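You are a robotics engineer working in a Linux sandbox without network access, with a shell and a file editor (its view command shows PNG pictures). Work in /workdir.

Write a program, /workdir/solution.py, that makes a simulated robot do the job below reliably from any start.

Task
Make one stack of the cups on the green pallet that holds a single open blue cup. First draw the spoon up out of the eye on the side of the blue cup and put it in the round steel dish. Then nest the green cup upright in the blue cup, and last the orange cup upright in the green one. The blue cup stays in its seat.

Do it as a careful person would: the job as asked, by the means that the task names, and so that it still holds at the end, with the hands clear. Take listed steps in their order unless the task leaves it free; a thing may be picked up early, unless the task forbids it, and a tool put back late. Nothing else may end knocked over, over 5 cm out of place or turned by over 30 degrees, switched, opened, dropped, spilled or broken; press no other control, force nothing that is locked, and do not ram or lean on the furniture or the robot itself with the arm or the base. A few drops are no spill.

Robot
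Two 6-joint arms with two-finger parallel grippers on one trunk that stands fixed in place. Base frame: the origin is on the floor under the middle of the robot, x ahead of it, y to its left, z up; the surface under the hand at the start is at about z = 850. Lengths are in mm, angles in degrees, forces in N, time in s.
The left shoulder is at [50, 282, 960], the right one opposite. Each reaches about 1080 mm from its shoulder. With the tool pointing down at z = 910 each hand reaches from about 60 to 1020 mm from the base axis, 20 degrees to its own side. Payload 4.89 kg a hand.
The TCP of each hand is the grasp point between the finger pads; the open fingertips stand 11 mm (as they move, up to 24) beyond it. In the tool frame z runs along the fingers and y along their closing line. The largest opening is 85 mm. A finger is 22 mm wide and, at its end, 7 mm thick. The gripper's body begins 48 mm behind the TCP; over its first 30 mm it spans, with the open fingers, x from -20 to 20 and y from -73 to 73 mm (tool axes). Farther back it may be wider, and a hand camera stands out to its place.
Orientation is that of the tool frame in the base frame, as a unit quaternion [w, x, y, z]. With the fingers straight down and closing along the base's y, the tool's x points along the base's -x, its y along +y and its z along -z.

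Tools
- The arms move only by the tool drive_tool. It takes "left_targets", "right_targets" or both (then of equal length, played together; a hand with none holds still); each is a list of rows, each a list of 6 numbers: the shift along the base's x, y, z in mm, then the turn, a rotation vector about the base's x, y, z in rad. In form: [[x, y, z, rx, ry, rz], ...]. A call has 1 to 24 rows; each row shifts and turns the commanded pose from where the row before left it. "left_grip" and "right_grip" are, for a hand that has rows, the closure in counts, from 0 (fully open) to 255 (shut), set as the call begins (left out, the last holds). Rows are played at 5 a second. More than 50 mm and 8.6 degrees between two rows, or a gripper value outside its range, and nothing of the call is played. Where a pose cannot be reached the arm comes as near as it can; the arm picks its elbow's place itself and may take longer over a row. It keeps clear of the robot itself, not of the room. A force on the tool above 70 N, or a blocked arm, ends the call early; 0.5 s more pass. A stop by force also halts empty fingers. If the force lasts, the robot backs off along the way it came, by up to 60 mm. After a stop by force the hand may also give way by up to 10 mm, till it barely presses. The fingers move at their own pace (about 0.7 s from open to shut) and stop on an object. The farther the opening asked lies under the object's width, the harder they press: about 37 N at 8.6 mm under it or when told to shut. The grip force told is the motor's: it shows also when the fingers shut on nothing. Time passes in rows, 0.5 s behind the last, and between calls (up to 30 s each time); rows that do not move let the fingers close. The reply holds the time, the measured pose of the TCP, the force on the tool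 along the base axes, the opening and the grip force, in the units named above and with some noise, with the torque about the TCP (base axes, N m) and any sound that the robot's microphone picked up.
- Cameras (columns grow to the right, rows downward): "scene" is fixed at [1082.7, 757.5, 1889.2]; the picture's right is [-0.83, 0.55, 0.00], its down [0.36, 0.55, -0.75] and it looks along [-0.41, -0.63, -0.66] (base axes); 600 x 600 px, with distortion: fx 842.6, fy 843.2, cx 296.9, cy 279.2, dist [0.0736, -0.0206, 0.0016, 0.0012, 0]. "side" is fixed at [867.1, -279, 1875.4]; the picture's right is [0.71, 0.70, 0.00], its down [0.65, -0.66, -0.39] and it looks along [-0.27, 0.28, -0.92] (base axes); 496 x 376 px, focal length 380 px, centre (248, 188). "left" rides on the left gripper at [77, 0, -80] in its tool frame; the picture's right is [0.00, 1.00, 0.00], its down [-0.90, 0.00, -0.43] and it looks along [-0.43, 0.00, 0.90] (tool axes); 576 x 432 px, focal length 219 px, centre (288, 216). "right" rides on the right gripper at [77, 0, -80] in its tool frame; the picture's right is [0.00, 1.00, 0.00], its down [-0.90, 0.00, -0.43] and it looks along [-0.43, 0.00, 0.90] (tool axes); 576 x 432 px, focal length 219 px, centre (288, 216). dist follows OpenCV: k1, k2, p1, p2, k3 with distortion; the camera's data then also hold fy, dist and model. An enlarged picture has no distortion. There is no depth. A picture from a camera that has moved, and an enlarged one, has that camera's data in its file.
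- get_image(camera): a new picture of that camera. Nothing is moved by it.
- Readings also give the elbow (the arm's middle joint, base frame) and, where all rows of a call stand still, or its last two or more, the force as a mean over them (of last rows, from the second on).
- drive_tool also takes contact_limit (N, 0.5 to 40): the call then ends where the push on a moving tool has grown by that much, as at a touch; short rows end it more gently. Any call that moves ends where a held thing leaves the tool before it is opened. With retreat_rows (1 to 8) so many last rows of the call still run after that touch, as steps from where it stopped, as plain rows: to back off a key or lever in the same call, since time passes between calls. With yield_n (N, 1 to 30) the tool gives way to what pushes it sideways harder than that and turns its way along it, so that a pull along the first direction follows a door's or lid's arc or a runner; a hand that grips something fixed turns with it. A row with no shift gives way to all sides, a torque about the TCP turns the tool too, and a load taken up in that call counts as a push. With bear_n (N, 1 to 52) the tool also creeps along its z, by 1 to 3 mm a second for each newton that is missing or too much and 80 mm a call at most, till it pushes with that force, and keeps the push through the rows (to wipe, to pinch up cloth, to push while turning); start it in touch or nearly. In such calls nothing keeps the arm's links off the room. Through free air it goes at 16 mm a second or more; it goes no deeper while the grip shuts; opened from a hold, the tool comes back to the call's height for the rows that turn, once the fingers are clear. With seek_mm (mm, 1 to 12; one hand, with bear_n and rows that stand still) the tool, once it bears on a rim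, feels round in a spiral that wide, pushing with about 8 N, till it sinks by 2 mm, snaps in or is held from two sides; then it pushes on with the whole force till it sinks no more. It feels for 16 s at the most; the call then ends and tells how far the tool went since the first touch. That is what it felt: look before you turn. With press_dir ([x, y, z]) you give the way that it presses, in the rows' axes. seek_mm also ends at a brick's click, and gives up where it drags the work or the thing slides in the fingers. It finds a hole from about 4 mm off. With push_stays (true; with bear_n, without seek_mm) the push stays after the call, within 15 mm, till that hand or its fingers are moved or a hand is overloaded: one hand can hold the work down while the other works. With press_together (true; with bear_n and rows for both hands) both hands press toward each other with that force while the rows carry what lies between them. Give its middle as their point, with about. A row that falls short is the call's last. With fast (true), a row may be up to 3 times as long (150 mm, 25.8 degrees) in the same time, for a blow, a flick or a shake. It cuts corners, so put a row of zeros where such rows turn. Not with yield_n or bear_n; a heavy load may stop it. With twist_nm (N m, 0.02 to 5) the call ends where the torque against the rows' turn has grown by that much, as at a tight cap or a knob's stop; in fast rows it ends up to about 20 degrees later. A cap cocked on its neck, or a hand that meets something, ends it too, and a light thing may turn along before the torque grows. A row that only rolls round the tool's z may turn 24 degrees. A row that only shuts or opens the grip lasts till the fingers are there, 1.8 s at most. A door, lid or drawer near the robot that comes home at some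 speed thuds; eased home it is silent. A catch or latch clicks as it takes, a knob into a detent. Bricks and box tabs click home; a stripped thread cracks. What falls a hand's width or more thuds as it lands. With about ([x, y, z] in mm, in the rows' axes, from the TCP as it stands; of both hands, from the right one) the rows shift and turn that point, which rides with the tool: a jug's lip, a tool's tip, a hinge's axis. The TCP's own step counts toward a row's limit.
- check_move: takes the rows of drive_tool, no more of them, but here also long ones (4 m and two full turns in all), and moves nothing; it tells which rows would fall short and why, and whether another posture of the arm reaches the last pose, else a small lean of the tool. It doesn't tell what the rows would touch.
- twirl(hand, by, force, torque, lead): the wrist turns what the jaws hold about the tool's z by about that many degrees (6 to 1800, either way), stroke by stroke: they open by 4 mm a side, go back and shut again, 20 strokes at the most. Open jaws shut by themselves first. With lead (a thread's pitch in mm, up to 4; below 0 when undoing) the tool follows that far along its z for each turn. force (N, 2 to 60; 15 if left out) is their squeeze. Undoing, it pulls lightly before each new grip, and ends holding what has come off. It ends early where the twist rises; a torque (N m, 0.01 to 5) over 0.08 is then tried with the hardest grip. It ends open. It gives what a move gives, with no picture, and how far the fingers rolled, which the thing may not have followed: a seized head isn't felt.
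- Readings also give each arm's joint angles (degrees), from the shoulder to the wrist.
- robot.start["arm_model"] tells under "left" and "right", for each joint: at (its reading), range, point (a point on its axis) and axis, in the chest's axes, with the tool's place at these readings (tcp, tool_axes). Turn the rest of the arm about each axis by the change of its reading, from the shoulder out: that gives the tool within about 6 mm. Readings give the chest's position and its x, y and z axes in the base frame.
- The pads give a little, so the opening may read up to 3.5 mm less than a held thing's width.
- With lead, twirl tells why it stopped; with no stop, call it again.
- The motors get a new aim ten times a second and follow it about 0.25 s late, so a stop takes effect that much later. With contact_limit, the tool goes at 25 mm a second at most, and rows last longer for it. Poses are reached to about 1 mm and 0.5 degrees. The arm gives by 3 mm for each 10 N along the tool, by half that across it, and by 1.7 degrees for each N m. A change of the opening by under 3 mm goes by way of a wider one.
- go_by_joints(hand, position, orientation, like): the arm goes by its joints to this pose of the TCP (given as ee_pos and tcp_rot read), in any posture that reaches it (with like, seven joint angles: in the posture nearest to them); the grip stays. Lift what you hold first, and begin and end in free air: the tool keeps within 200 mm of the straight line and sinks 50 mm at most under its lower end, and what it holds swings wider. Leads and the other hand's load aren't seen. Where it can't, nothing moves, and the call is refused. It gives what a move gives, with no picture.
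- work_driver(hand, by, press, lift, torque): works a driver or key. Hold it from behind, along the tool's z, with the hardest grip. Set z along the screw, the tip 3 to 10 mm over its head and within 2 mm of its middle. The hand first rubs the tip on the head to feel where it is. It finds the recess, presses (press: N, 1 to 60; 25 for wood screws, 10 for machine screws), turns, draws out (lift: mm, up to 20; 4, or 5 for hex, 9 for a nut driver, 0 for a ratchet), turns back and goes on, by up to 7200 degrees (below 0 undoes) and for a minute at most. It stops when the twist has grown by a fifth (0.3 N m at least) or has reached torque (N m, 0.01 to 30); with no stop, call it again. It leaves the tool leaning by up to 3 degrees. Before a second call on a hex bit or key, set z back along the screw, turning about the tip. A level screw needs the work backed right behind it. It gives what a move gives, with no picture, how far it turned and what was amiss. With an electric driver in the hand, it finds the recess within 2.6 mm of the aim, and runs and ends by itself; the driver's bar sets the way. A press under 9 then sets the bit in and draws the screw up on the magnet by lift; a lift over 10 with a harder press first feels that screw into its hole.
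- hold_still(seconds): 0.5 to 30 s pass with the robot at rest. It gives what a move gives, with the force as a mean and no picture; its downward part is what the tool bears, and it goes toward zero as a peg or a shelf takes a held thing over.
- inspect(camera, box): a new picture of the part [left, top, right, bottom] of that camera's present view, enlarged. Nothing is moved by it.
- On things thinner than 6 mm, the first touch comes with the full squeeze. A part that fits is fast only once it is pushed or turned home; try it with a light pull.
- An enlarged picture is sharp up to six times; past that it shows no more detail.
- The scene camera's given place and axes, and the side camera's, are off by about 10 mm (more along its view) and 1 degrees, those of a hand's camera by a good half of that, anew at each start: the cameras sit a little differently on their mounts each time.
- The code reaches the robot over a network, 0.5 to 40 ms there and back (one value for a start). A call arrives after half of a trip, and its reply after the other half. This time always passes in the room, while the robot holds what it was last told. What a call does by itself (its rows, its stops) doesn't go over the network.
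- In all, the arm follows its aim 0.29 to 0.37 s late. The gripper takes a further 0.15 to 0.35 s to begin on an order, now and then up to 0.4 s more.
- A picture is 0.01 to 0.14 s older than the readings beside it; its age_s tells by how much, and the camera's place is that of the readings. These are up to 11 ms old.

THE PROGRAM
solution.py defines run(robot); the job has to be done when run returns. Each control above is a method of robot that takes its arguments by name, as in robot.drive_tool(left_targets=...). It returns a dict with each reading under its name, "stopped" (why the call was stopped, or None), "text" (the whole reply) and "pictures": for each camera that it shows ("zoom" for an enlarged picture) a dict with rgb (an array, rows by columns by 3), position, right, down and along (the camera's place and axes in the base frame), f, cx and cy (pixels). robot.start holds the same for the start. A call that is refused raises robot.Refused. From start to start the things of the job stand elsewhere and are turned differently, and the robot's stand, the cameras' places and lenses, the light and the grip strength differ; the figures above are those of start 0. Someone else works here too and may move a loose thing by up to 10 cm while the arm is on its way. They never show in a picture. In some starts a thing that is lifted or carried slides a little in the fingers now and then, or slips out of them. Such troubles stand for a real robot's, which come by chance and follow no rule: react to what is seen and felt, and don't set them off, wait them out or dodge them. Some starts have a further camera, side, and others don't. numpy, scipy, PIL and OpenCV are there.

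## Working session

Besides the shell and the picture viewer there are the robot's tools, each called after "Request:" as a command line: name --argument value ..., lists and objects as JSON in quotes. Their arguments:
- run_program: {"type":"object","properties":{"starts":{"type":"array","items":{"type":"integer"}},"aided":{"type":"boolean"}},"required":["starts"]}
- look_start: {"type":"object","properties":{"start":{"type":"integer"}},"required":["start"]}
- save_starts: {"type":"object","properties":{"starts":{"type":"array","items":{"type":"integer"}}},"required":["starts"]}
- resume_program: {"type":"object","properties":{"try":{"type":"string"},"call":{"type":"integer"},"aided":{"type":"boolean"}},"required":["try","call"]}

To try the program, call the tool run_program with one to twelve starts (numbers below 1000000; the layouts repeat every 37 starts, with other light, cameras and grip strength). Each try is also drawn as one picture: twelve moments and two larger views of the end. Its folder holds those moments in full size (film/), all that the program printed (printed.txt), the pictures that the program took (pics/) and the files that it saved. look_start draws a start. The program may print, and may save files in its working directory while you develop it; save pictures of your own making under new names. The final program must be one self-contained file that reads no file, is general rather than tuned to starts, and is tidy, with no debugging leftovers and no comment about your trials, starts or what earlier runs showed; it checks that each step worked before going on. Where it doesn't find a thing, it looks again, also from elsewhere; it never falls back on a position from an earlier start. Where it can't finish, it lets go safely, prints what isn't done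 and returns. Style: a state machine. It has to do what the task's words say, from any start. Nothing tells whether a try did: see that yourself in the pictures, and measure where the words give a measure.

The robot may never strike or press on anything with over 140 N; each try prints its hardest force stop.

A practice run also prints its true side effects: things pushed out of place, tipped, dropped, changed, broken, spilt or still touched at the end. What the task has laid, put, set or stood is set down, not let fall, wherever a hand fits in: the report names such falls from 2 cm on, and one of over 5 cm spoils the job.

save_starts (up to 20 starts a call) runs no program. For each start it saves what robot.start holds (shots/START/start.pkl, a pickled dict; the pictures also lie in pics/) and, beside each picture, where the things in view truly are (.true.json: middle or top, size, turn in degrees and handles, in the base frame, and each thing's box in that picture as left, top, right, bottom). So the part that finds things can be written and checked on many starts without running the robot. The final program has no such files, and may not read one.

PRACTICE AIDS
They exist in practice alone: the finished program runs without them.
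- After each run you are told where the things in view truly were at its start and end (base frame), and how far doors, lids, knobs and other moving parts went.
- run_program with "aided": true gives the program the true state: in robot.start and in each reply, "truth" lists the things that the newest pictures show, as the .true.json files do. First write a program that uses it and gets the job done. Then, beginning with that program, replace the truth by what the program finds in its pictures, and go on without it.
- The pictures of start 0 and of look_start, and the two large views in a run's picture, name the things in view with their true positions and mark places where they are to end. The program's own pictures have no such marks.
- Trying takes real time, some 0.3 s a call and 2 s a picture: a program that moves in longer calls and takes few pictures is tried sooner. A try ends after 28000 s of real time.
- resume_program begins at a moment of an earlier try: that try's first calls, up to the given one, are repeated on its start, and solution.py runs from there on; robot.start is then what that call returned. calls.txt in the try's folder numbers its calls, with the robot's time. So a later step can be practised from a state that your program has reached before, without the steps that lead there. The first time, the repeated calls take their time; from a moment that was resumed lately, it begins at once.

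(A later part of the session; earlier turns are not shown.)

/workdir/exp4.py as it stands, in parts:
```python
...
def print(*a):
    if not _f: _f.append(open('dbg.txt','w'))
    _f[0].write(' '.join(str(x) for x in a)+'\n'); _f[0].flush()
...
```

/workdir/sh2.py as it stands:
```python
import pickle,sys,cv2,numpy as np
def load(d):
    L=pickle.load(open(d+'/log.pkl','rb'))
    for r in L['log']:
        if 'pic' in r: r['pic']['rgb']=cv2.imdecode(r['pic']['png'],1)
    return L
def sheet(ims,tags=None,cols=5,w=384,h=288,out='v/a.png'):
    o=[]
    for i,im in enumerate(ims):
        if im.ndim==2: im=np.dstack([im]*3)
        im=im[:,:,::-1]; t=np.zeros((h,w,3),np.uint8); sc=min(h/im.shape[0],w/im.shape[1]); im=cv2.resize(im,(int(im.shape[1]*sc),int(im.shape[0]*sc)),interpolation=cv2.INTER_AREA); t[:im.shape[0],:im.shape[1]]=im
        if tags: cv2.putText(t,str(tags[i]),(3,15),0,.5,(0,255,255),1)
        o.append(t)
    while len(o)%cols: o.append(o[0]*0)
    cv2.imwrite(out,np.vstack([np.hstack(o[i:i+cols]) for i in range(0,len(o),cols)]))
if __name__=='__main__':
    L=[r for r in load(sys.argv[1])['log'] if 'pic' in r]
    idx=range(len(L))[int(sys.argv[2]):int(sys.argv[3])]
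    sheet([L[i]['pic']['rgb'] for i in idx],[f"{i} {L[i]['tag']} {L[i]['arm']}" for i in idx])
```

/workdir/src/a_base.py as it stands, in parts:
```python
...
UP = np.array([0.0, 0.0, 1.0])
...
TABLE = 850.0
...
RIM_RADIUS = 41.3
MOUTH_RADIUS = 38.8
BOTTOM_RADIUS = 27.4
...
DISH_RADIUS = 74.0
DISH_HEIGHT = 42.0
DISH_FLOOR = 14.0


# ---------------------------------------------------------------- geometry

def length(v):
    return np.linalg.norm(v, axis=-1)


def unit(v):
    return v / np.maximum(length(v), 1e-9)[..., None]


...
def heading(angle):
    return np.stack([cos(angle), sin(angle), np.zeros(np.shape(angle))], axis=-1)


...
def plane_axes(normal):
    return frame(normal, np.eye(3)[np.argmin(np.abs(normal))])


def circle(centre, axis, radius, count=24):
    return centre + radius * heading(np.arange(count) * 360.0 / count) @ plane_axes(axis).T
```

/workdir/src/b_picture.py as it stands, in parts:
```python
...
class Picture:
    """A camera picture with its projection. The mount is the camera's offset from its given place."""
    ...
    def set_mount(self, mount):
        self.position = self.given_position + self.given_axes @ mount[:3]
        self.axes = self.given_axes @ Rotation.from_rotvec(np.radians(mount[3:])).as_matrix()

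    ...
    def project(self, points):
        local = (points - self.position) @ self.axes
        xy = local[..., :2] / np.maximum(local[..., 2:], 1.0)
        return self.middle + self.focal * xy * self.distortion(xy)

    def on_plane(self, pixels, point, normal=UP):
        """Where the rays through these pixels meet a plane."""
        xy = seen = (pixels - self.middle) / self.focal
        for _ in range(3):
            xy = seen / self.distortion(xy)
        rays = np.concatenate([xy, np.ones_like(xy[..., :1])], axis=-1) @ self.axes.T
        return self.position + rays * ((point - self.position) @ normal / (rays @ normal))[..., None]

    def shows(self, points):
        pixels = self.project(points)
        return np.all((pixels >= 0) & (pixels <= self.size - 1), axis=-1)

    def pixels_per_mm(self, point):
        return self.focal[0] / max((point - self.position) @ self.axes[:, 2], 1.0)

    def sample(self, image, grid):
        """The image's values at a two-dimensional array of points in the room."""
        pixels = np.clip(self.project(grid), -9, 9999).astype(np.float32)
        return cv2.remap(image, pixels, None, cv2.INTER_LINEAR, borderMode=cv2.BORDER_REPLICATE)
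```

View /workdir/v/a.png

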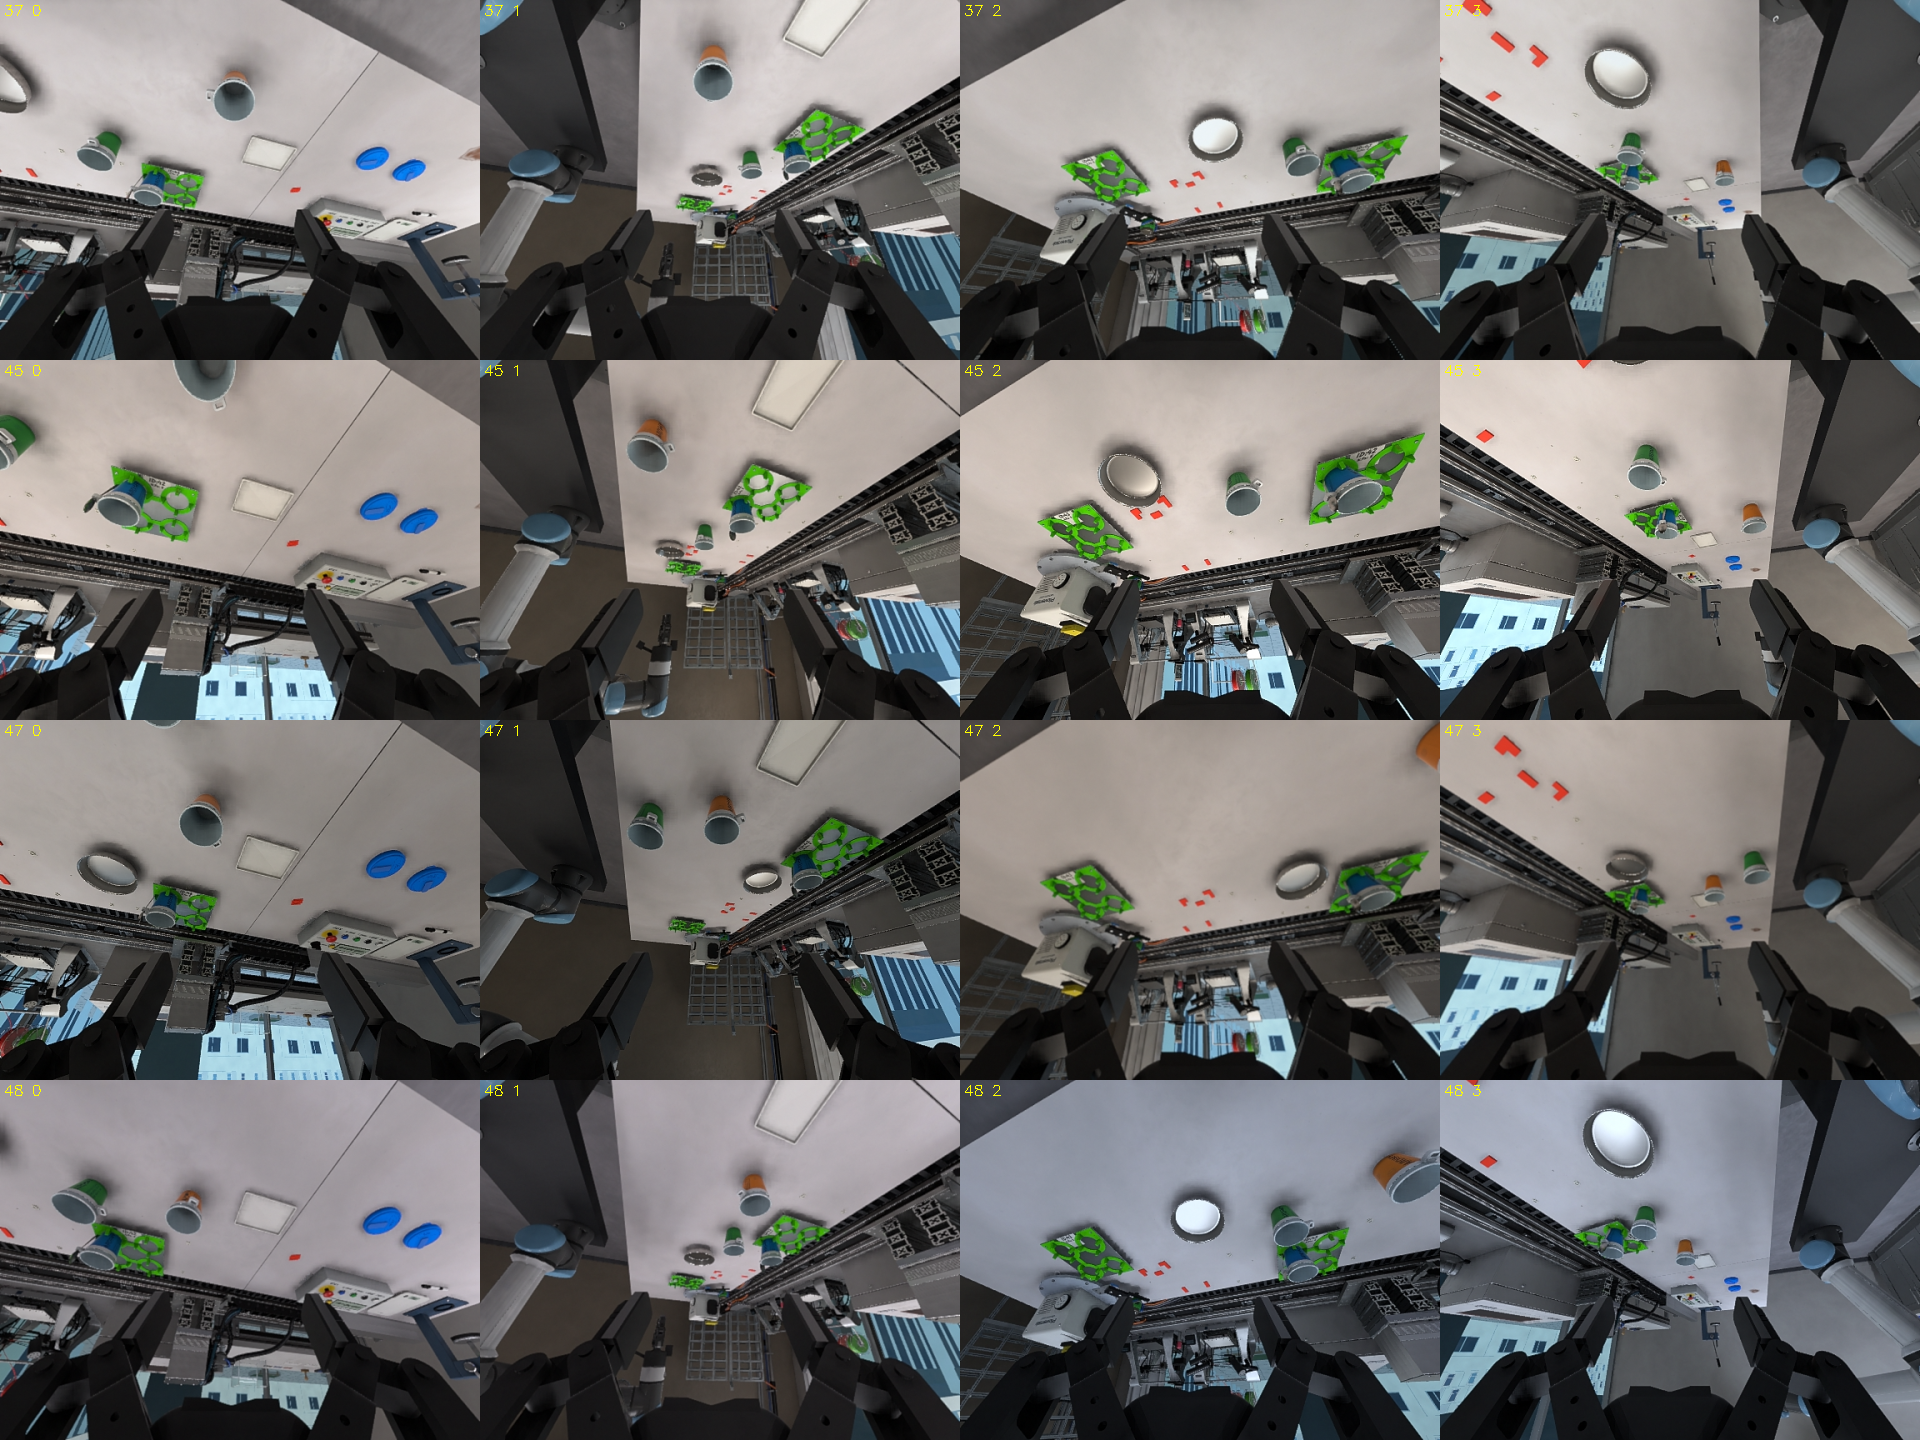

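```bash
cd /workdir && cat > lib.py <<'EOF'
import glob,pickle,numpy as np,cv2,sys,time
from sh2 import load,sheet
np.set_printoptions(suppress=True,precision=2,linewidth=170)
src=''.join(open(f).read() for f in sorted(glob.glob('src/[a-d]*_*.py')))
exec(compile(src,'src','exec'))
def trim(t):
    c=np.array(t['centre'],float)-8.5*heading(t['yaw']); c[2]=t['foot_top_z'][1]; return c
def truths(L):
    tr=L['start']['truth']; g,b,o=[t for t in tr if t['name']=='cup']
    d=np.array([t for t in tr if t['name']=='steel parts dish'][0]['centre'],float); d[2]+=21
    return dict(green=g,blue=b,orange=o),d
RUNS=sorted(glob.glob('runs/009*'))
EOF
python - <<'EOF'
from lib import *
for r in RUNS:
    L=load(r); T,d=truths(L); out=[]
    pics=[Picture(x['pic']) for x in L['log'] if x['tag'] in('survey','oblique')]+[Picture(L['start']['pictures']['scene'])]
    for name,(lo,hi) in dict(green=(105,170),blue=(170,240),orange=(10,50),lime=(60,112)).items():
        H=[]
        for P in pics:
            hsv=cv2.cvtColor(P.rgb.astype(np.float32)/255,cv2.COLOR_RGB2HSV)
            c=trim(T[name if name!='lime' else 'blue'])-55*UP
            if name=='lime': c=c+[60,60,-40]
            if not P.shows(c): continue
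            u=P.project(c); k=P.pixels_per_mm(c)*(30 if name!='lime' else 70)
            yy,xx=np.mgrid[:hsv.shape[0],:hsv.shape[1]]
            m=(np.hypot(xx-u[0],yy-u[1])<k)&(hsv[...,1]>.4)&(hsv[...,0]>lo)&(hsv[...,0]<hi)
            if m.sum()>30: H.append(np.median(hsv[m],0))
        H=np.array(H); out.append(f"{name} h {H[:,0].min():.0f}-{H[:,0].max():.0f} s {H[:,1].min():.2f}-{H[:,1].max():.2f} v {H[:,2].min():.2f}")
    print(r[-2:],' | '.join(out), 'side' in L['start']['pictures'])
EOF
```

```text
37 green h 122-126 s 0.47-0.58 v 0.31 | blue h 199-206 s 0.80-0.90 v 0.36 | orange h 21-26 s 0.48-0.75 v 0.52 | lime h 103-105 s 0.72-0.84 v 0.46 True
38 green h 113-124 s 0.44-0.56 v 0.27 | blue h 180-203 s 0.61-0.88 v 0.26 | orange h 23-24 s 0.60-0.76 v 0.43 | lime h 97-103 s 0.72-0.96 v 0.46 True
40 green h 120-123 s 0.46-0.57 v 0.27 | blue h 200-206 s 0.79-0.87 v 0.31 | orange h 22-26 s 0.63-0.82 v 0.43 | lime h 98-103 s 0.73-0.98 v 0.54 True
41 green h 129-133 s 0.51-0.63 v 0.24 | blue h 204-207 s 0.87-0.91 v 0.26 | orange h 24-28 s 0.64-0.78 v 0.36 | lime h 103-107 s 0.78-0.92 v 0.38 True
45 green h 117-123 s 0.44-0.57 v 0.27 | blue h 200-204 s 0.82-0.90 v 0.31 | orange h 23-27 s 0.67-0.81 v 0.38 | lime h 100-101 s 0.82-0.93 v 0.53 True
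47 green h 118-127 s 0.46-0.63 v 0.20 | blue h 203-204 s 0.88-0.91 v 0.23 | orange h 22-27 s 0.55-0.84 v 0.36 | lime h 100-104 s 0.77-0.96 v 0.33 True
48 green h 120-139 s 0.41-0.62 v 0.26 | blue h 194-209 s 0.74-0.93 v 0.24 | orange h 19-28 s 0.46-0.77 v 0.41 | lime h 99-106 s 0.76-0.99 v 0.44 True
51 green h 123-128 s 0.47-0.60 v 0.34 | blue h 201-207 s 0.74-0.89 v 0.34 | orange h 24-26 s 0.65-0.76 v 0.54 | lime h 100-105 s 0.74-0.99 v 0.49 True
54 green h 110-119 s 0.43-0.58 v 0.28 | blue h 202-204 s 0.76-0.87 v 0.27 | orange h 22-25 s 0.74-0.81 v 0.49 | lime h 97-102 s 0.73-0.91 v 0.48 True
55 green h 115-123 s 0.47-0.59 v 0.22 | blue h 203-207 s 0.81-0.88 v 0.29 | orange h 22-25 s 0.62-0.79 v 0.40 | lime h 96-108 s 0.67-0.97 v 0.40 True
```

```bash
cd /workdir && cat > src/c_see.py <<'EOF'
# ---------------------------------------------------------------- colours

def colour_mask(picture, colour):
    """The pixels of a colour, after the picture has been balanced on its bright grey parts."""
    rgb = cv2.blur(picture.rgb.astype(np.float32), (2, 2), anchor=(0, 0)) / 255
    some = rgb[::4, ::4].reshape(-1, 3)
    grey = some[np.argsort(some.min(axis=1))[int(0.7 * len(some)):]]
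    tint = np.median(grey / np.maximum(grey.mean(axis=1, keepdims=True), 0.01), axis=0)
    hue, saturation, value = cv2.split(cv2.cvtColor(rgb / np.clip(tint, 0.8, 1.2), cv2.COLOR_RGB2HSV))
    low, high, least = COLOURS[colour]
    mask = ((hue > low) & (hue < high) & (saturation > least) & (value > 0.08)).astype(np.uint8)
    return cv2.morphologyEx(mask, cv2.MORPH_OPEN, np.ones((3, 3), np.uint8))


def work_area(height, step):
    x, y = np.meshgrid(np.arange(140.0, 1120, step), np.arange(-640.0, 640, step))
    return np.dstack([x, y, np.full(x.shape, height)])


def nearness(picture, colour, grid, reach):
    """For each point a value up to 1 that falls with its distance from the nearest patch of a colour."""
    pixels = picture.sample(cv2.distanceTransform(1 - colour_mask(picture, colour), cv2.DIST_L2, 3), grid)
    distance = np.minimum(pixels, 1e3) * length(grid - picture.position) / picture.focal[0]
    return np.exp(-(distance / reach) ** 2) * picture.shows(grid)


def peaks(score, grid, least, apart=90):
    """The separate high places of a score map, highest first."""
    score, found = score.copy(), []
    while score.max() > least and len(found) < 3:
        found.append(grid[np.unravel_index(score.argmax(), score.shape)])
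        score[length(grid - found[-1]) < apart] = 0
    return found


def cup_spots(pictures, colour):
    """Where the coloured part of a cup may be, whether it stands or lies."""
    grid = work_area(TABLE + (70 if colour == "blue" else 38), 6)
    votes = gaussian_filter(sum(nearness(picture, colour, grid, 22) for picture in pictures), 3)
    if colour == "blue":
        votes *= np.mean([nearness(picture, "lime", grid, 50) for picture in pictures], axis=0) > 0.25
    return peaks(votes, grid, 0.9)


def pallet_cells(pictures):
    """Points that cover the pallets."""
    grid = work_area(TABLE + 28, 20)
    seen = sum(picture.shows(grid) for picture in pictures)
    votes = sum(nearness(picture, "lime", grid, 15) for picture in pictures)
    return grid[(votes > 0.55 * seen) & (seen > 1)]


# ---------------------------------------------------------------- outlines

class Patch:
    """The edges of a picture on a plane. Each is a complex number with twice the angle of its normal."""

    def __init__(self, picture, centre, half, step, axes=np.eye(3), faint=0.02):
        line = np.arange(-round(half / step), round(half / step) + 1) * step
        self.grid = centre + line[None, :, None] * axes[:, 0] + line[:, None, None] * axes[:, 1]
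        self.step = step
        blur = max(0.5 * step * picture.pixels_per_mm(centre), 0.5)
        image = cv2.GaussianBlur(np.log(picture.rgb.astype(np.float32) + 25), (0, 0), blur)
        image = cv2.GaussianBlur(picture.sample(image, self.grid), (0, 0), 0.7)
        rows, columns = np.gradient(image, axis=(0, 1))
        slope = columns + 1j * rows
        edges = np.mean(slope ** 2, axis=2) / (np.mean(np.abs(slope) ** 2, axis=2) + faint ** 2)
        self.edges = (edges * picture.shows(self.grid)).astype(np.complex64)

    def match(self, *curves):
        """How well curves, each a row of complex points in mm, fit when shifted to each grid point: 1 at best."""
        points = np.concatenate([(curve[1:] + curve[:-1]) / 2 for curve in curves]) / self.step
        along = np.concatenate([np.diff(curve) for curve in curves])
        half = int(np.abs(points).max()) + 2
        kernel = np.zeros((2 * half + 1, 2 * half + 1), np.complex64)
        cells = np.round(points.imag).astype(int) + half, np.round(points.real).astype(int) + half
        np.add.at(kernel, cells, -along ** 2 / np.abs(along) / np.abs(along).sum())
        return sum(cv2.filter2D(part(self.edges).copy(), -1, part(kernel).copy(), borderType=cv2.BORDER_CONSTANT)
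                   for part in (np.real, np.imag))

    def best(self, *curves, within=np.inf):
        """The score and the place of the best match not farther than this from the patch's middle."""
        score = self.match(*curves)
        middle = len(score) // 2
        score[length(self.grid - self.grid[middle, middle]) > within] = -1
        index = np.unravel_index(score.argmax(), score.shape)
        return score[index], self.grid[index]


def ring(radius):
    return radius * np.exp(1j * np.linspace(0, 2 * np.pi, 241))


def dish_spots(pictures):
    """Where the rim of the dish may be."""
    score = 0
    for picture in pictures:
        patch = Patch(picture, np.array([630.0, 0, TABLE + DISH_HEIGHT]), 640, 4.0, faint=0.05)
        score = score + cv2.dilate(np.maximum(patch.match(ring(DISH_RADIUS - 1)), 0) ** 2, np.ones((5, 5)))
    return peaks(gaussian_filter(score, 1.5), patch.grid, 0.3)


def find_dish(picture, guess, within):
    """The middle of the dish's rim, or None."""
    patch = Patch(picture, guess, DISH_RADIUS + within + 5, 1.5, faint=0.03)
    score, centre = patch.best(ring(DISH_RADIUS), ring(DISH_RADIUS - 3), within=within)
    return centre if score > 0.4 else None


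def mouth_edge(picture, rim, axis, width):
    """Pixels on the edge where the dark inside of a cup ends at its bright rim."""
    radii = MOUTH_RADIUS + np.arange(-width - 1, width + 1, 0.1)
    spokes = circle(np.zeros(3), axis, 1.0, 90)
    grid = rim + spokes[:, None] * radii[:, None]
    image = np.log(picture.rgb.astype(np.float32).mean(axis=2) + 10)
    strip = gaussian_filter1d(picture.sample(image, grid), 0.7, axis=0, mode="wrap")
    rise = gaussian_filter1d(strip, 3.5, axis=1, order=1)[:, 10:-10] * 10
    strong = np.maximum(0.4 * rise.max(axis=1, keepdims=True), 0.03)
    crest = (rise[:, 1:-1] > strong) & (rise[:, 1:-1] >= rise[:, :-2]) & (rise[:, 1:-1] >= rise[:, 2:])
    points = grid[np.arange(len(grid)), crest.argmax(axis=1) + 11]
    return picture.project(points[crest.any(axis=1) & picture.shows(points)])


def mouth_misfit(picture, pixels, rim, axis=UP):
    return length(picture.on_plane(pixels, rim, axis) - rim) - MOUTH_RADIUS


def fit_mouth(picture, rim, axis, may_tilt=False):
    """Refine a cup's pose on its mouth. Returns the share of the mouth that fits, the rim, the axis and the pixels."""
    for width in (4.0, 2.5, 2.0):
        pixels = mouth_edge(picture, rim, axis, width)
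        if len(pixels) < 20:
            return 0.0, rim, axis, pixels
        sideways = plane_axes(axis)[:, :2] / 57.3 * may_tilt

        def misfit(x):
            return np.append(mouth_misfit(picture, pixels, rim + x[:3], unit(axis + sideways @ x[3:])), x / 30)

        x = least_squares(misfit, np.zeros(5), loss="cauchy", f_scale=0.3).x
        rim, axis = rim + x[:3], unit(axis + sideways @ x[3:])
    good = np.abs(mouth_misfit(picture, pixels, rim, axis)) < 0.7
    return good.sum() / 90, rim, axis, pixels[good]


def find_mouth(picture, guess, within, depths=(0,), axis=UP, may_tilt=False):
    """Search for an open cup near a guess, at several depths along its axis, and fit it."""
    tries = [Patch(picture, guess + depth * axis, RIM_RADIUS + within + 5, 1.0, plane_axes(axis))
             .best(ring(MOUTH_RADIUS), ring(RIM_RADIUS), within=within) for depth in depths]
    tries.sort(key=lambda found: -found[0])
    return max((fit_mouth(picture, rim, axis, may_tilt) for _, rim in tries[:3]), key=lambda fit: fit[0])


def fit_mount(sightings, rim):
    """The camera's mount and the rim's middle that explain one standing cup in several pictures."""

    def misfit(x):
        errors = []
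        for picture, pixels in sightings:
            picture.set_mount(x[:6])
            errors.append(mouth_misfit(picture, pixels, x[6:]))
        return np.concatenate(errors + [x[:3] / 6, x[3:6] / 0.7])

    result = least_squares(misfit, np.append(np.zeros(6), rim), loss="soft_l1", f_scale=0.5)
    return result.x[:6], result.x[6:], np.median(np.abs(misfit(result.x)))


EOF
python - <<'EOF'
s=open('/workdir/src/a_base.py').read()
s=s.replace("""DISH_FLOOR = 14.0
""","""DISH_FLOOR = 14.0

# Lowest hue, highest hue and least saturation; lime is the colour of the pallets.
COLOURS = {"blue": (185, 212, 0.6), "green": (112, 150, 0.3), "orange": (15, 40, 0.42), "lime": (80, 111, 0.6)}
""")
open('/workdir/src/a_base.py','w').write(s)
EOF
python - <<'EOF'
from lib import *
for r in RUNS:
    L=load(r); T,d=truths(L); out=[]
    pics=[Picture(x['pic']) for x in L['log'] if x['tag'] in('survey',)]+[Picture(L['start']['pictures']['scene'])]
    t=time.time()
    for n in T:
        sp=cup_spots(pics,n); out.append(f"{n} {[ (s-trim(T[n]))[:2].round().tolist() for s in sp]}")
    t1=time.time()
    sp=dish_spots(pics); out.append(f"dish {[ (s-d)[:2].round().tolist() for s in sp]}")
    print(r[-2:],*out,len(pallet_cells(pics)),round(t1-t,1),round(time.time()-t1,1))
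EOF
```

```text
37 green [[-14.0, 2.0]] blue [[-13.0, 2.0], [-67.0, -70.0]] orange [[-12.0, 9.0], [-0.0, -81.0], [522.0, -891.0]] dish [[-3.0, -5.0], [305.0, 411.0], [197.0, 395.0]] 116 0.4 0.4
38 green [[-1.0, -5.0]] blue [[-5.0, 5.0], [-77.0, -49.0]] orange [[-9.0, -8.0], [387.0, -818.0]] dish [[-3.0, -3.0], [-7.0, 317.0], [101.0, 305.0]] 126 0.5 0.3
40 green [[26.0, -0.0]] blue [[-20.0, -2.0]] orange [[25.0, -15.0]] dish [[12.0, 7.0], [256.0, 411.0]] 99 0.3 0.3
41 green [[5.0, 12.0], [449.0, -612.0], [365.0, 210.0]] blue [[-21.0, 8.0]] orange [[10.0, 25.0]] dish [[6.0, 11.0], [310.0, 395.0], [462.0, 467.0]] 146 0.3 0.2
45 green [[-16.0, -2.0]] blue [[-13.0, -8.0]] orange [[4.0, 2.0], [10.0, -88.0]] dish [[3.0, 2.0], [-409.0, 690.0], [159.0, 542.0]] 95 0.3 0.3
47 green [[6.0, 13.0], [540.0, 139.0], [618.0, 91.0]] blue [[-5.0, -0.0], [-59.0, -72.0]] orange [[-13.0, 10.0], [-7.0, -80.0]] dish [[6.0, 2.0], [38.0, 242.0], [154.0, 238.0]] 92 0.3 0.3
48 green [[-15.0, 11.0], [105.0, 23.0]] blue [[-14.0, 13.0], [-68.0, -59.0]] orange [[-8.0, 12.0], [-14.0, -78.0]] dish [[-16.0, 7.0], [212.0, 319.0]] 103 0.3 0.3
51 green [[-7.0, -12.0], [-43.0, 72.0], [113.0, 150.0]] blue [[-3.0, -5.0], [-75.0, 49.0]] orange [[-12.0, -5.0]] dish [[0.0, -3.0], [504.0, 385.0], [380.0, 345.0]] 106 0.3 0.3
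54 green [[-13.0, -3.0], [281.0, -711.0], [155.0, 177.0]] blue [[-17.0, -6.0]] orange [[16.0, 5.0]] dish [[-1.0, 2.0], [667.0, 454.0], [427.0, 482.0]] 130 0.3 0.3
55 green [[434.0, 383.0], [434.0, 269.0], [2.0, 35.0]] blue [[-27.0, 8.0]] orange [[7.0, 31.0], [-5.0, -59.0]] dish [[-11.0, 8.0], [217.0, 368.0]] 111 0.3 0.3
```

```bash
cd /workdir && python - <<'EOF'
from lib import *
rng=np.random.default_rng(0)
M={}
ims=[]
for r in RUNS:
    L=load(r); T,d=truths(L); C=trim(T['blue'])
    for arm in('left','right'):
        S=[];q=[]; g=C+np.r_[rng.normal(0,12,2),0]; t=time.time()
        for x in L['log']:
            if x['tag']=='cal' and x['arm']==arm:
                P=Picture(x['pic']); s,rim,ax,px=find_mouth(P,g,45,(-12,-6,0,6,12)); S.append((P,px)); q.append(round(s,2))
                if len(ims)<16 and arm=='right':
                    radii=np.arange(32,46,.1); grid=rim+circle(np.zeros(3),UP,1.,360)[None]*radii[:,None,None]
                    ims.append(P.sample(P.rgb,grid))
        m,c,e=fit_mount(S,C); M[r,arm]=m
        print(r[-2:],arm[0],np.array(q),m,c-C,round(e,2),round(time.time()-t,1))
pickle.dump(M,open('v/mounts.pkl','wb'))
sheet(ims,None,cols=4,w=360,h=140)
EOF
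```

```text
37 l [1. 1. 1. 1.] [  4.53   7.14 -13.3    0.62  -0.45   1.11] [-2.06  1.01  4.96] 0.07 0.9
37 r [1. 1. 1. 1.] [ 3.27  2.54  1.73 -0.23  0.22 -0.21] [-1.33 -0.41  2.24] 0.21 1.1
38 l [1.   1.   0.98 1.  ] [-4.64  0.45  5.23  0.49 -0.05 -0.13] [-1.66  0.38  2.08] 0.2 1.0
38 r [1. 1. 1. 1.] [  2.29   5.27 -10.67   0.09  -0.32   0.65] [-1.7  -1.11  6.09] 0.17 1.0
40 l [1.   1.   0.97 1.  ] [ 2.54  3.19  8.01  0.1  -0.47 -0.4 ] [-0.59 -0.15 -0.68] 0.09 0.9
40 r [1.   1.   1.   0.98] [ 1.94 -0.57 -6.08  0.25  0.3  -0.01] [-0.39  0.01 -0.89] 0.09 1.1
41 l [1. 1. 1. 1.] [-1.86  7.13 -3.41  0.05 -0.09  1.29] [-1.62  0.52  2.59] 0.1 1.1
41 r [1.   1.   0.99 1.  ] [-3.02  7.81  4.46  1.09 -0.66  0.58] [-2.88 -1.71  7.05] 0.15 1.0
45 l [1. 1. 1. 1.] [ 3.39 -4.02  9.3   1.15  0.25 -0.21] [-1.08  0.31 -0.74] 0.09 1.0
45 r [1. 1. 1. 1.] [-4.38 -4.2   2.17 -0.35  0.5   0.18] [-1.07  0.41 -1.05] 0.12 1.0
47 l [1. 1. 1. 1.] [-2.44 -3.12  8.76  0.17 -0.87  1.25] [-1.7   0.81  4.8 ] 0.11 1.1
47 r [1. 1. 1. 1.] [-2.4  -3.51 -0.92 -0.09  0.08  0.01] [-0.44  0.23  0.6 ] 0.19 1.1
48 l [1. 1. 1. 1.] [ 1.46 -0.77  1.01 -0.92 -0.14 -0.54] [ 0.86 -0.85 -0.96] 0.15 1.0
48 r [1. 1. 1. 1.] [  3.86   3.62 -16.23   0.93   0.01   0.8 ] [-1.42 -1.79  6.03] 0.15 1.1
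51 l [1. 1. 1. 1.] [ 3.96  2.66 -4.94  0.2  -0.47  1.15] [-2.45  1.72  6.93] 0.07 1.0
51 r [1. 1. 1. 1.] [ 2.94 -3.78 16.31  0.06  0.75  0.04] [-0.57  0.39 -0.49] 0.07 1.1
54 l [1. 1. 1. 1.] [ 0.56  4.12  0.59  0.04  0.22 -0.18] [-0.5  -0.11 -0.93] 0.08 1.1
54 r [1.   0.99 1.   1.  ] [ 0.97  4.03 13.32  0.13  0.17 -0.13] [-0.51 -0.78  1.31] 0.15 1.0
55 l [1. 1. 1. 1.] [-2.46 -2.44 -8.26 -0.29 -0.65  0.85] [-1.2   1.37  2.92] 0.1 1.0
55 r [1.   1.   0.99 1.  ] [ 1.72  5.63  8.97 -0.64 -0.34  0.12] [-0.76  0.93 -0.35] 0.12 1.0
```

View /workdir/v/a.png

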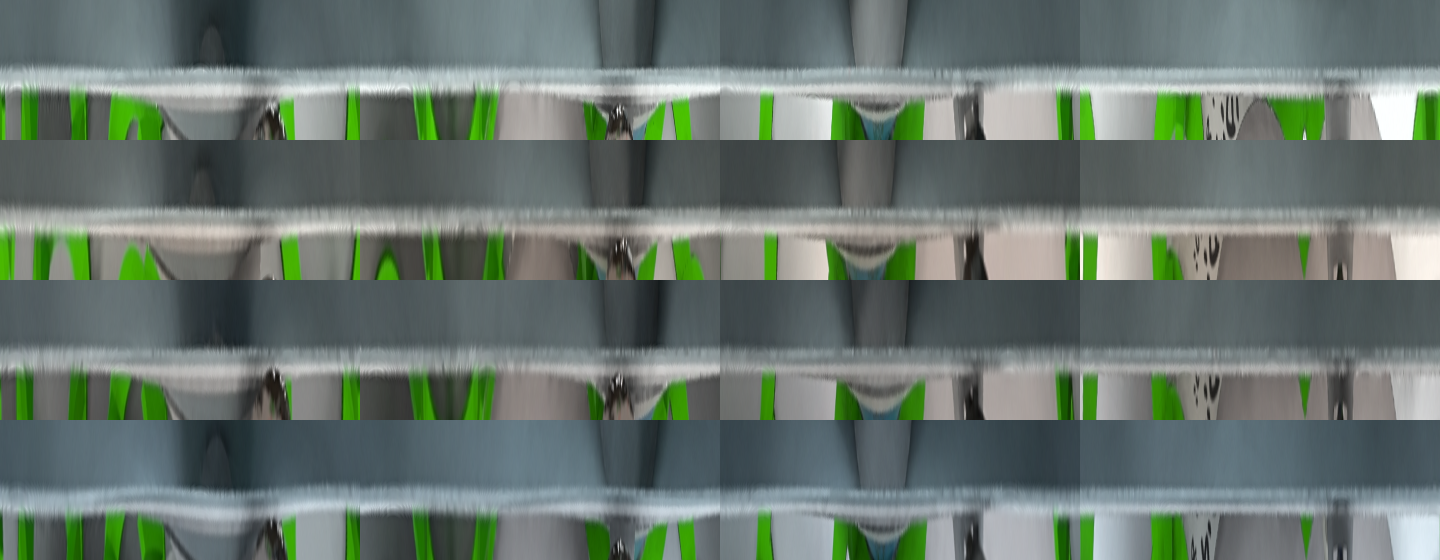

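```bash
cd /workdir && python - <<'EOF'
from lib import *
rng=np.random.default_rng(0)
for r in RUNS:
    L=load(r); T,d=truths(L); C=trim(T['blue'])
    for arm in('left','right'):
        S=[];g=C
        for x in L['log']:
            if x['tag']=='cal' and x['arm']==arm:
                P=Picture(x['pic']); s,rim,ax,px=find_mouth(P,g,25,(-12,-6,0,6,12)); S.append((P,px))
        def misfit(x):
            e=[]
            for P,px in S:
                P.set_mount(x[:6]); e.append((mouth_misfit(P,px,x[6:9])-x[9])/.3)
            return np.concatenate(e+[x[:3]/6,x[3:6]/.7])
        R=least_squares(misfit,np.r_[np.zeros(6),C,0],loss='soft_l1')
        sd=np.sqrt(np.diag(np.linalg.inv(R.jac.T@R.jac)))
        print(r[-2:],arm[0],R.x[:6],R.x[6:9]-C,R.x[9].round(2),sd[[2,3,4,8,9]],(np.median(abs(R.fun))*.3).round(2))
L=load('runs/009_start55')
pics=[Picture(x['pic']) for x in L['log'] if x['tag'] in('survey',)]+[Picture(L['start']['pictures']['scene'])]
ims=[]
for P in pics[:2]+pics[-1:]:
    im=P.rgb.copy(); im[colour_mask(P,'green')>0]=(255,0,255); ims.append(im)
sheet(ims,None,cols=3,w=576,h=432)
EOF
```

```text
37 l [  4.52   4.35 -12.22   0.51  -0.08   0.28] [-0.74  0.45  0.31] 0.56 [0.3  0.03 0.06 0.77 0.08] 0.04
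37 r [ 2.37  1.53  1.2  -0.32  0.48 -0.29] [-0.56  0.27 -0.14] 0.68 [0.2  0.06 0.04 0.26 0.04] 0.03
38 l [-4.13 -1.61  4.6   0.18 -0.03 -0.41] [-0.6  -0.27 -0.6 ] 0.73 [0.26 0.08 0.05 0.35 0.05] 0.05
38 r [ 2.05  2.87 -9.72  0.03 -0.09 -0.09] [-0.65 -0.52  1.76] 0.65 [0.59 0.03 0.04 0.79 0.04] 0.04
40 l [ 2.63  3.86  5.62  0.07 -0.43 -0.58] [-0.6  -0.16 -0.64] 0.52 [0.45 0.03 0.07 0.14 0.09] 0.05
40 r [ 1.89  0.11 -9.17  0.22  0.34 -0.07] [-0.37  0.07 -0.92] 0.64 [0.49 0.03 0.06 0.13 0.1 ] 0.05
41 l [-1.75  4.74 -2.22 -0.04  0.33  0.27] [-0.44 -0.06 -1.74] 0.52 [0.32 0.03 0.07 0.68 0.07] 0.07
41 r [-2.2   3.04  7.66  0.79 -0.61 -0.33] [-0.9  -0.25  0.19] 0.61 [0.5  0.05 0.03 0.8  0.05] 0.06
45 l [ 3.48 -3.4   6.37  1.1   0.28 -0.39] [-1.07  0.27 -0.72] 0.65 [0.43 0.03 0.06 0.14 0.09] 0.04
45 r [-4.67 -3.49 -1.56 -0.42  0.55  0.21] [-1.06  0.47 -1.1 ] 0.8 [0.47 0.03 0.06 0.13 0.1 ] 0.07
47 l [-2.08 -6.15 10.6   0.07 -0.57  0.09] [-0.35  0.37 -0.27] 0.6 [0.33 0.03 0.04 0.55 0.05] 0.03
47 r [-3.25 -3.97 -1.82 -0.08  0.25  0.15] [-0.16  0.86 -1.27] 0.6 [0.21 0.07 0.04 0.21 0.04] 0.1
48 l [ 2.67  0.32 -1.23 -0.77 -0.32 -0.65] [ 0.51 -0.62 -1.24] 0.61 [0.28 0.05 0.05 0.3  0.05] 0.03
48 r [  3.41  -0.92 -13.38   0.72   0.37  -0.18] [ 0.6  -0.79 -0.37] 0.58 [0.68 0.04 0.05 0.96 0.04] 0.05
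51 l [ 3.74 -1.21 -2.8   0.06 -0.04  0.14] [-0.84  0.69  0.79] 0.63 [0.4  0.03 0.07 0.85 0.07] 0.03
51 r [ 3.03 -3.09 13.19  0.01  0.77 -0.05] [-0.53  0.43 -0.59] 0.74 [0.4  0.03 0.06 0.17 0.09] 0.04
54 l [ 0.6   4.78 -2.08 -0.    0.27 -0.36] [-0.51 -0.12 -0.89] 0.55 [0.49 0.03 0.07 0.18 0.09] 0.04
54 r [-0.05  4.07 12.65  0.22  0.4  -0.05] [-0.44 -0.42 -0.03] 0.53 [0.33 0.07 0.05 0.39 0.04] 0.06
55 l [-2.77 -5.07 -7.   -0.42 -0.34  0.19] [-0.15  0.69 -1.13] 0.44 [0.38 0.04 0.07 0.85 0.08] 0.06
55 r [ 1.76  6.46  6.11 -0.67 -0.38  0.22] [-0.75  0.94 -0.39] 0.63 [0.44 0.03 0.07 0.17 0.09] 0.07
```

View /workdir/v/a.png

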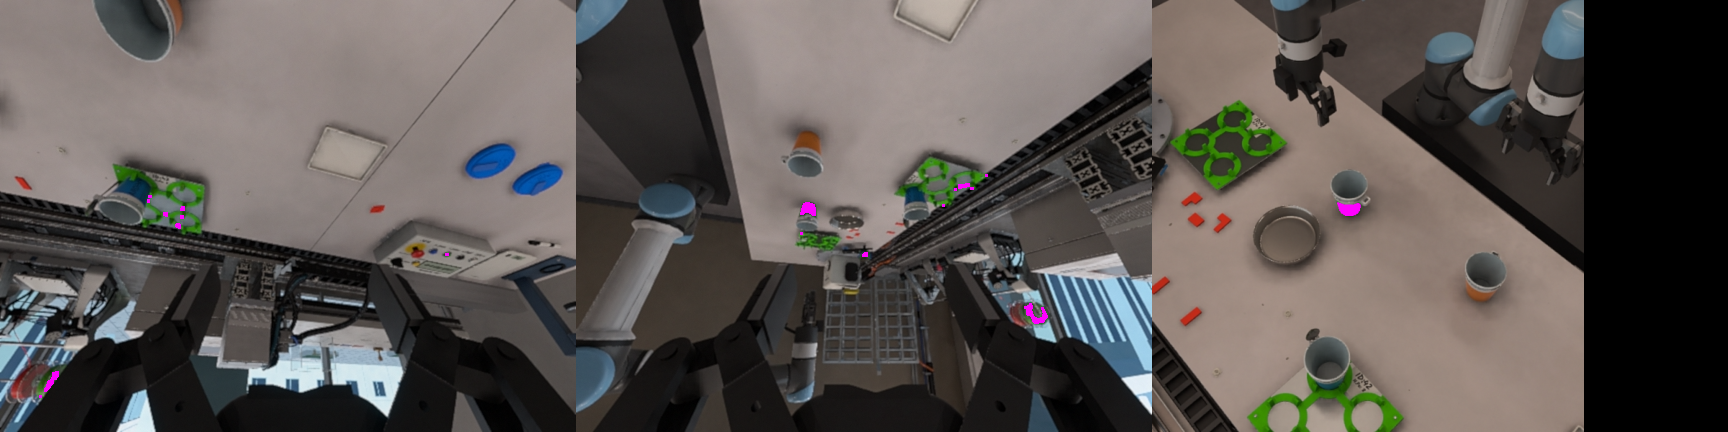

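```bash
cd /workdir && python - <<'EOF'
s=open('src/a_base.py').read().replace("MOUTH_RADIUS = 38.8","MOUTH_RADIUS = 39.4"); open('src/a_base.py','w').write(s)
s=open('src/c_see.py').read()
a=s.index("def nearness("); b=s.index("def peaks(")
s=s[:a]+'''def coverage(picture, colour, grid, blur):
    """For each grid point the share of its surroundings that has this colour in the picture."""
    mask = colour_mask(picture, colour).astype(np.float32)
    return gaussian_filter(picture.sample(mask, grid) * picture.shows(grid), blur / length(grid[0, 1] - grid[0, 0]))


'''+s[b:]
a=s.index("def cup_spots("); b=s.index("# ---------------------------------------------------------------- outlines")
s=s[:a]+'''def cup_spots(pictures, colour):
    """Where the coloured part of a cup may be, whether it stands or lies."""
    grid = work_area(TABLE + (70 if colour == "blue" else 38), 5)
    votes = sum(np.minimum(coverage(picture, colour, grid, 20), 0.5) for picture in pictures)
    if colour == "blue":
        votes *= sum(coverage(picture, "lime", grid, 50) for picture in pictures) > 0.2
    return peaks(gaussian_filter(votes, 2), grid, 0.3)


def pallet_cells(pictures):
    """Points that cover the pallets."""
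    grid = work_area(TABLE + 25, 5)
    seen = sum(picture.shows(grid) for picture in pictures)
    votes = sum(coverage(picture, "lime", grid, 12) > 0.2 for picture in pictures)
    return grid[::4, ::4][((votes > 0.55 * seen) & (seen > 1))[::4, ::4]]


'''+s[b:]
s=s.replace("mouth_misfit(picture, pixels, x[6:]))","mouth_misfit(picture, pixels, x[6:9]) - x[9])").replace("[x[:3] / 6, x[3:6] / 0.7])","[x[:3] / 20, x[3:6] / 2, x[9:] * 2])").replace("""np.append(np.zeros(6), rim), loss="soft_l1", f_scale=0.5)""","""np.r_[np.zeros(6), rim, 0], loss="soft_l1", f_scale=0.3)""").replace("result.x[6:], np.median","result.x[6:9], np.median")
open('src/c_see.py','w').write(s)
EOF
python - <<'EOF'
from lib import *
M={};ims=[];ims2=[]
for r in RUNS:
    L=load(r); T,d=truths(L); out=[]; C=trim(T['blue'])
    pics=[Picture(x['pic']) for x in L['log'] if x['tag'] in('survey',)]+[Picture(L['start']['pictures']['scene'])]
    for n in T:
        sp=cup_spots(pics,n); out.append(f"{n} {[ (s-trim(T[n]))[:2].round().tolist() for s in sp]}")
    for arm in('left','right'):
        S=[]
        for x in L['log']:
            if x['tag']=='cal' and x['arm']==arm:
                P=Picture(x['pic']); s,rim,ax,px=find_mouth(P,C,25,(-12,-6,0,6,12)); S.append((P,px))
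        m,c,e=fit_mount(S,C); M[r,arm]=m,c; out.append(str(c-C))
    print(r[-2:],*out,len(pallet_cells(pics)))
    er=heading(T['blue']['yaw']); ax=np.column_stack([np.cross(UP,er),-UP,er])
    x=[x for x in L['log'] if x['tag']=='front'][0]; P=Picture(x['pic'],m); pa=Patch(P,c+50.5*er,35,.2,ax); im=P.sample(P.rgb,pa.grid)
    im[::50,::5]=(255,0,0); im[175,::2]=(255,255,0); im[::2,175]=(255,255,0); ims.append(im)
    x=[x for x in L['log'] if x['tag']=='cal'][-1]; P=Picture(x['pic'],m); pa=Patch(P,c+50*er+3*UP,35,.2,np.column_stack([np.cross(UP,er),er,UP])); im=P.sample(P.rgb,pa.grid); im[175,::2]=(255,255,0); im[::2,175]=(255,255,0); ims2.append(im)
pickle.dump(M,open('v/mounts.pkl','wb'))
sheet(ims+ims2[:5],None,cols=5,w=351,h=351)
EOF
```

```text
37 green [[-17.0, -2.0]] blue [[-22.0, -5.0]] orange [[10.0, -6.0], [525.0, -891.0]] [-0.71  0.44  0.22] [-0.55  0.27 -0.14] 101
38 green [[16.0, 9.0]] blue [[-23.0, -2.0]] orange [[-10.0, -13.0], [385.0, -818.0]] [-0.61 -0.26 -0.59] [-0.67 -0.52  1.8 ] 111
40 green [[26.0, -15.0]] blue [[-23.0, -10.0]] orange [[35.0, -14.0]] [-0.6  -0.15 -0.62] [-0.38  0.06 -0.92] 80
41 green [[-8.0, 3.0], [482.0, -612.0], [67.0, -612.0]] blue [[-28.0, 7.0]] orange [[13.0, 10.0], [578.0, -815.0]] [-0.42 -0.07 -1.83] [-0.91 -0.25  0.22] 109
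45 green [[-15.0, -6.0]] blue [[-16.0, -10.0]] orange [[3.0, -8.0]] [-1.08  0.28 -0.73] [-1.06  0.47 -1.09] 77
47 green [[6.0, 8.0]] blue [[-8.0, -2.0]] orange [[-7.0, 6.0]] [-0.34  0.37 -0.28] [-0.15  0.86 -1.27] 73
48 green [[-21.0, 10.0]] blue [[-25.0, 7.0]] orange [[-11.0, -24.0]] [ 0.53 -0.62 -1.27] [ 0.57 -0.8  -0.28] 88
51 green [[-15.0, -8.0]] blue [[-13.0, -5.0]] orange [[-13.0, -3.0]] [-0.83  0.68  0.77] [-0.53  0.43 -0.58] 83
54 green [[-24.0, -6.0], [296.0, -711.0], [111.0, 129.0]] blue [[-28.0, -5.0]] orange [[15.0, -10.0]] [-0.51 -0.12 -0.89] [-0.44 -0.42 -0.04] 105
55 green [[7.0, 40.0], [437.0, 380.0], [422.0, 275.0]] blue [[-33.0, 11.0]] orange [[11.0, 33.0], [-9.0, -57.0]] [-0.08  0.64 -1.41] [-0.75  0.93 -0.38] 84
```

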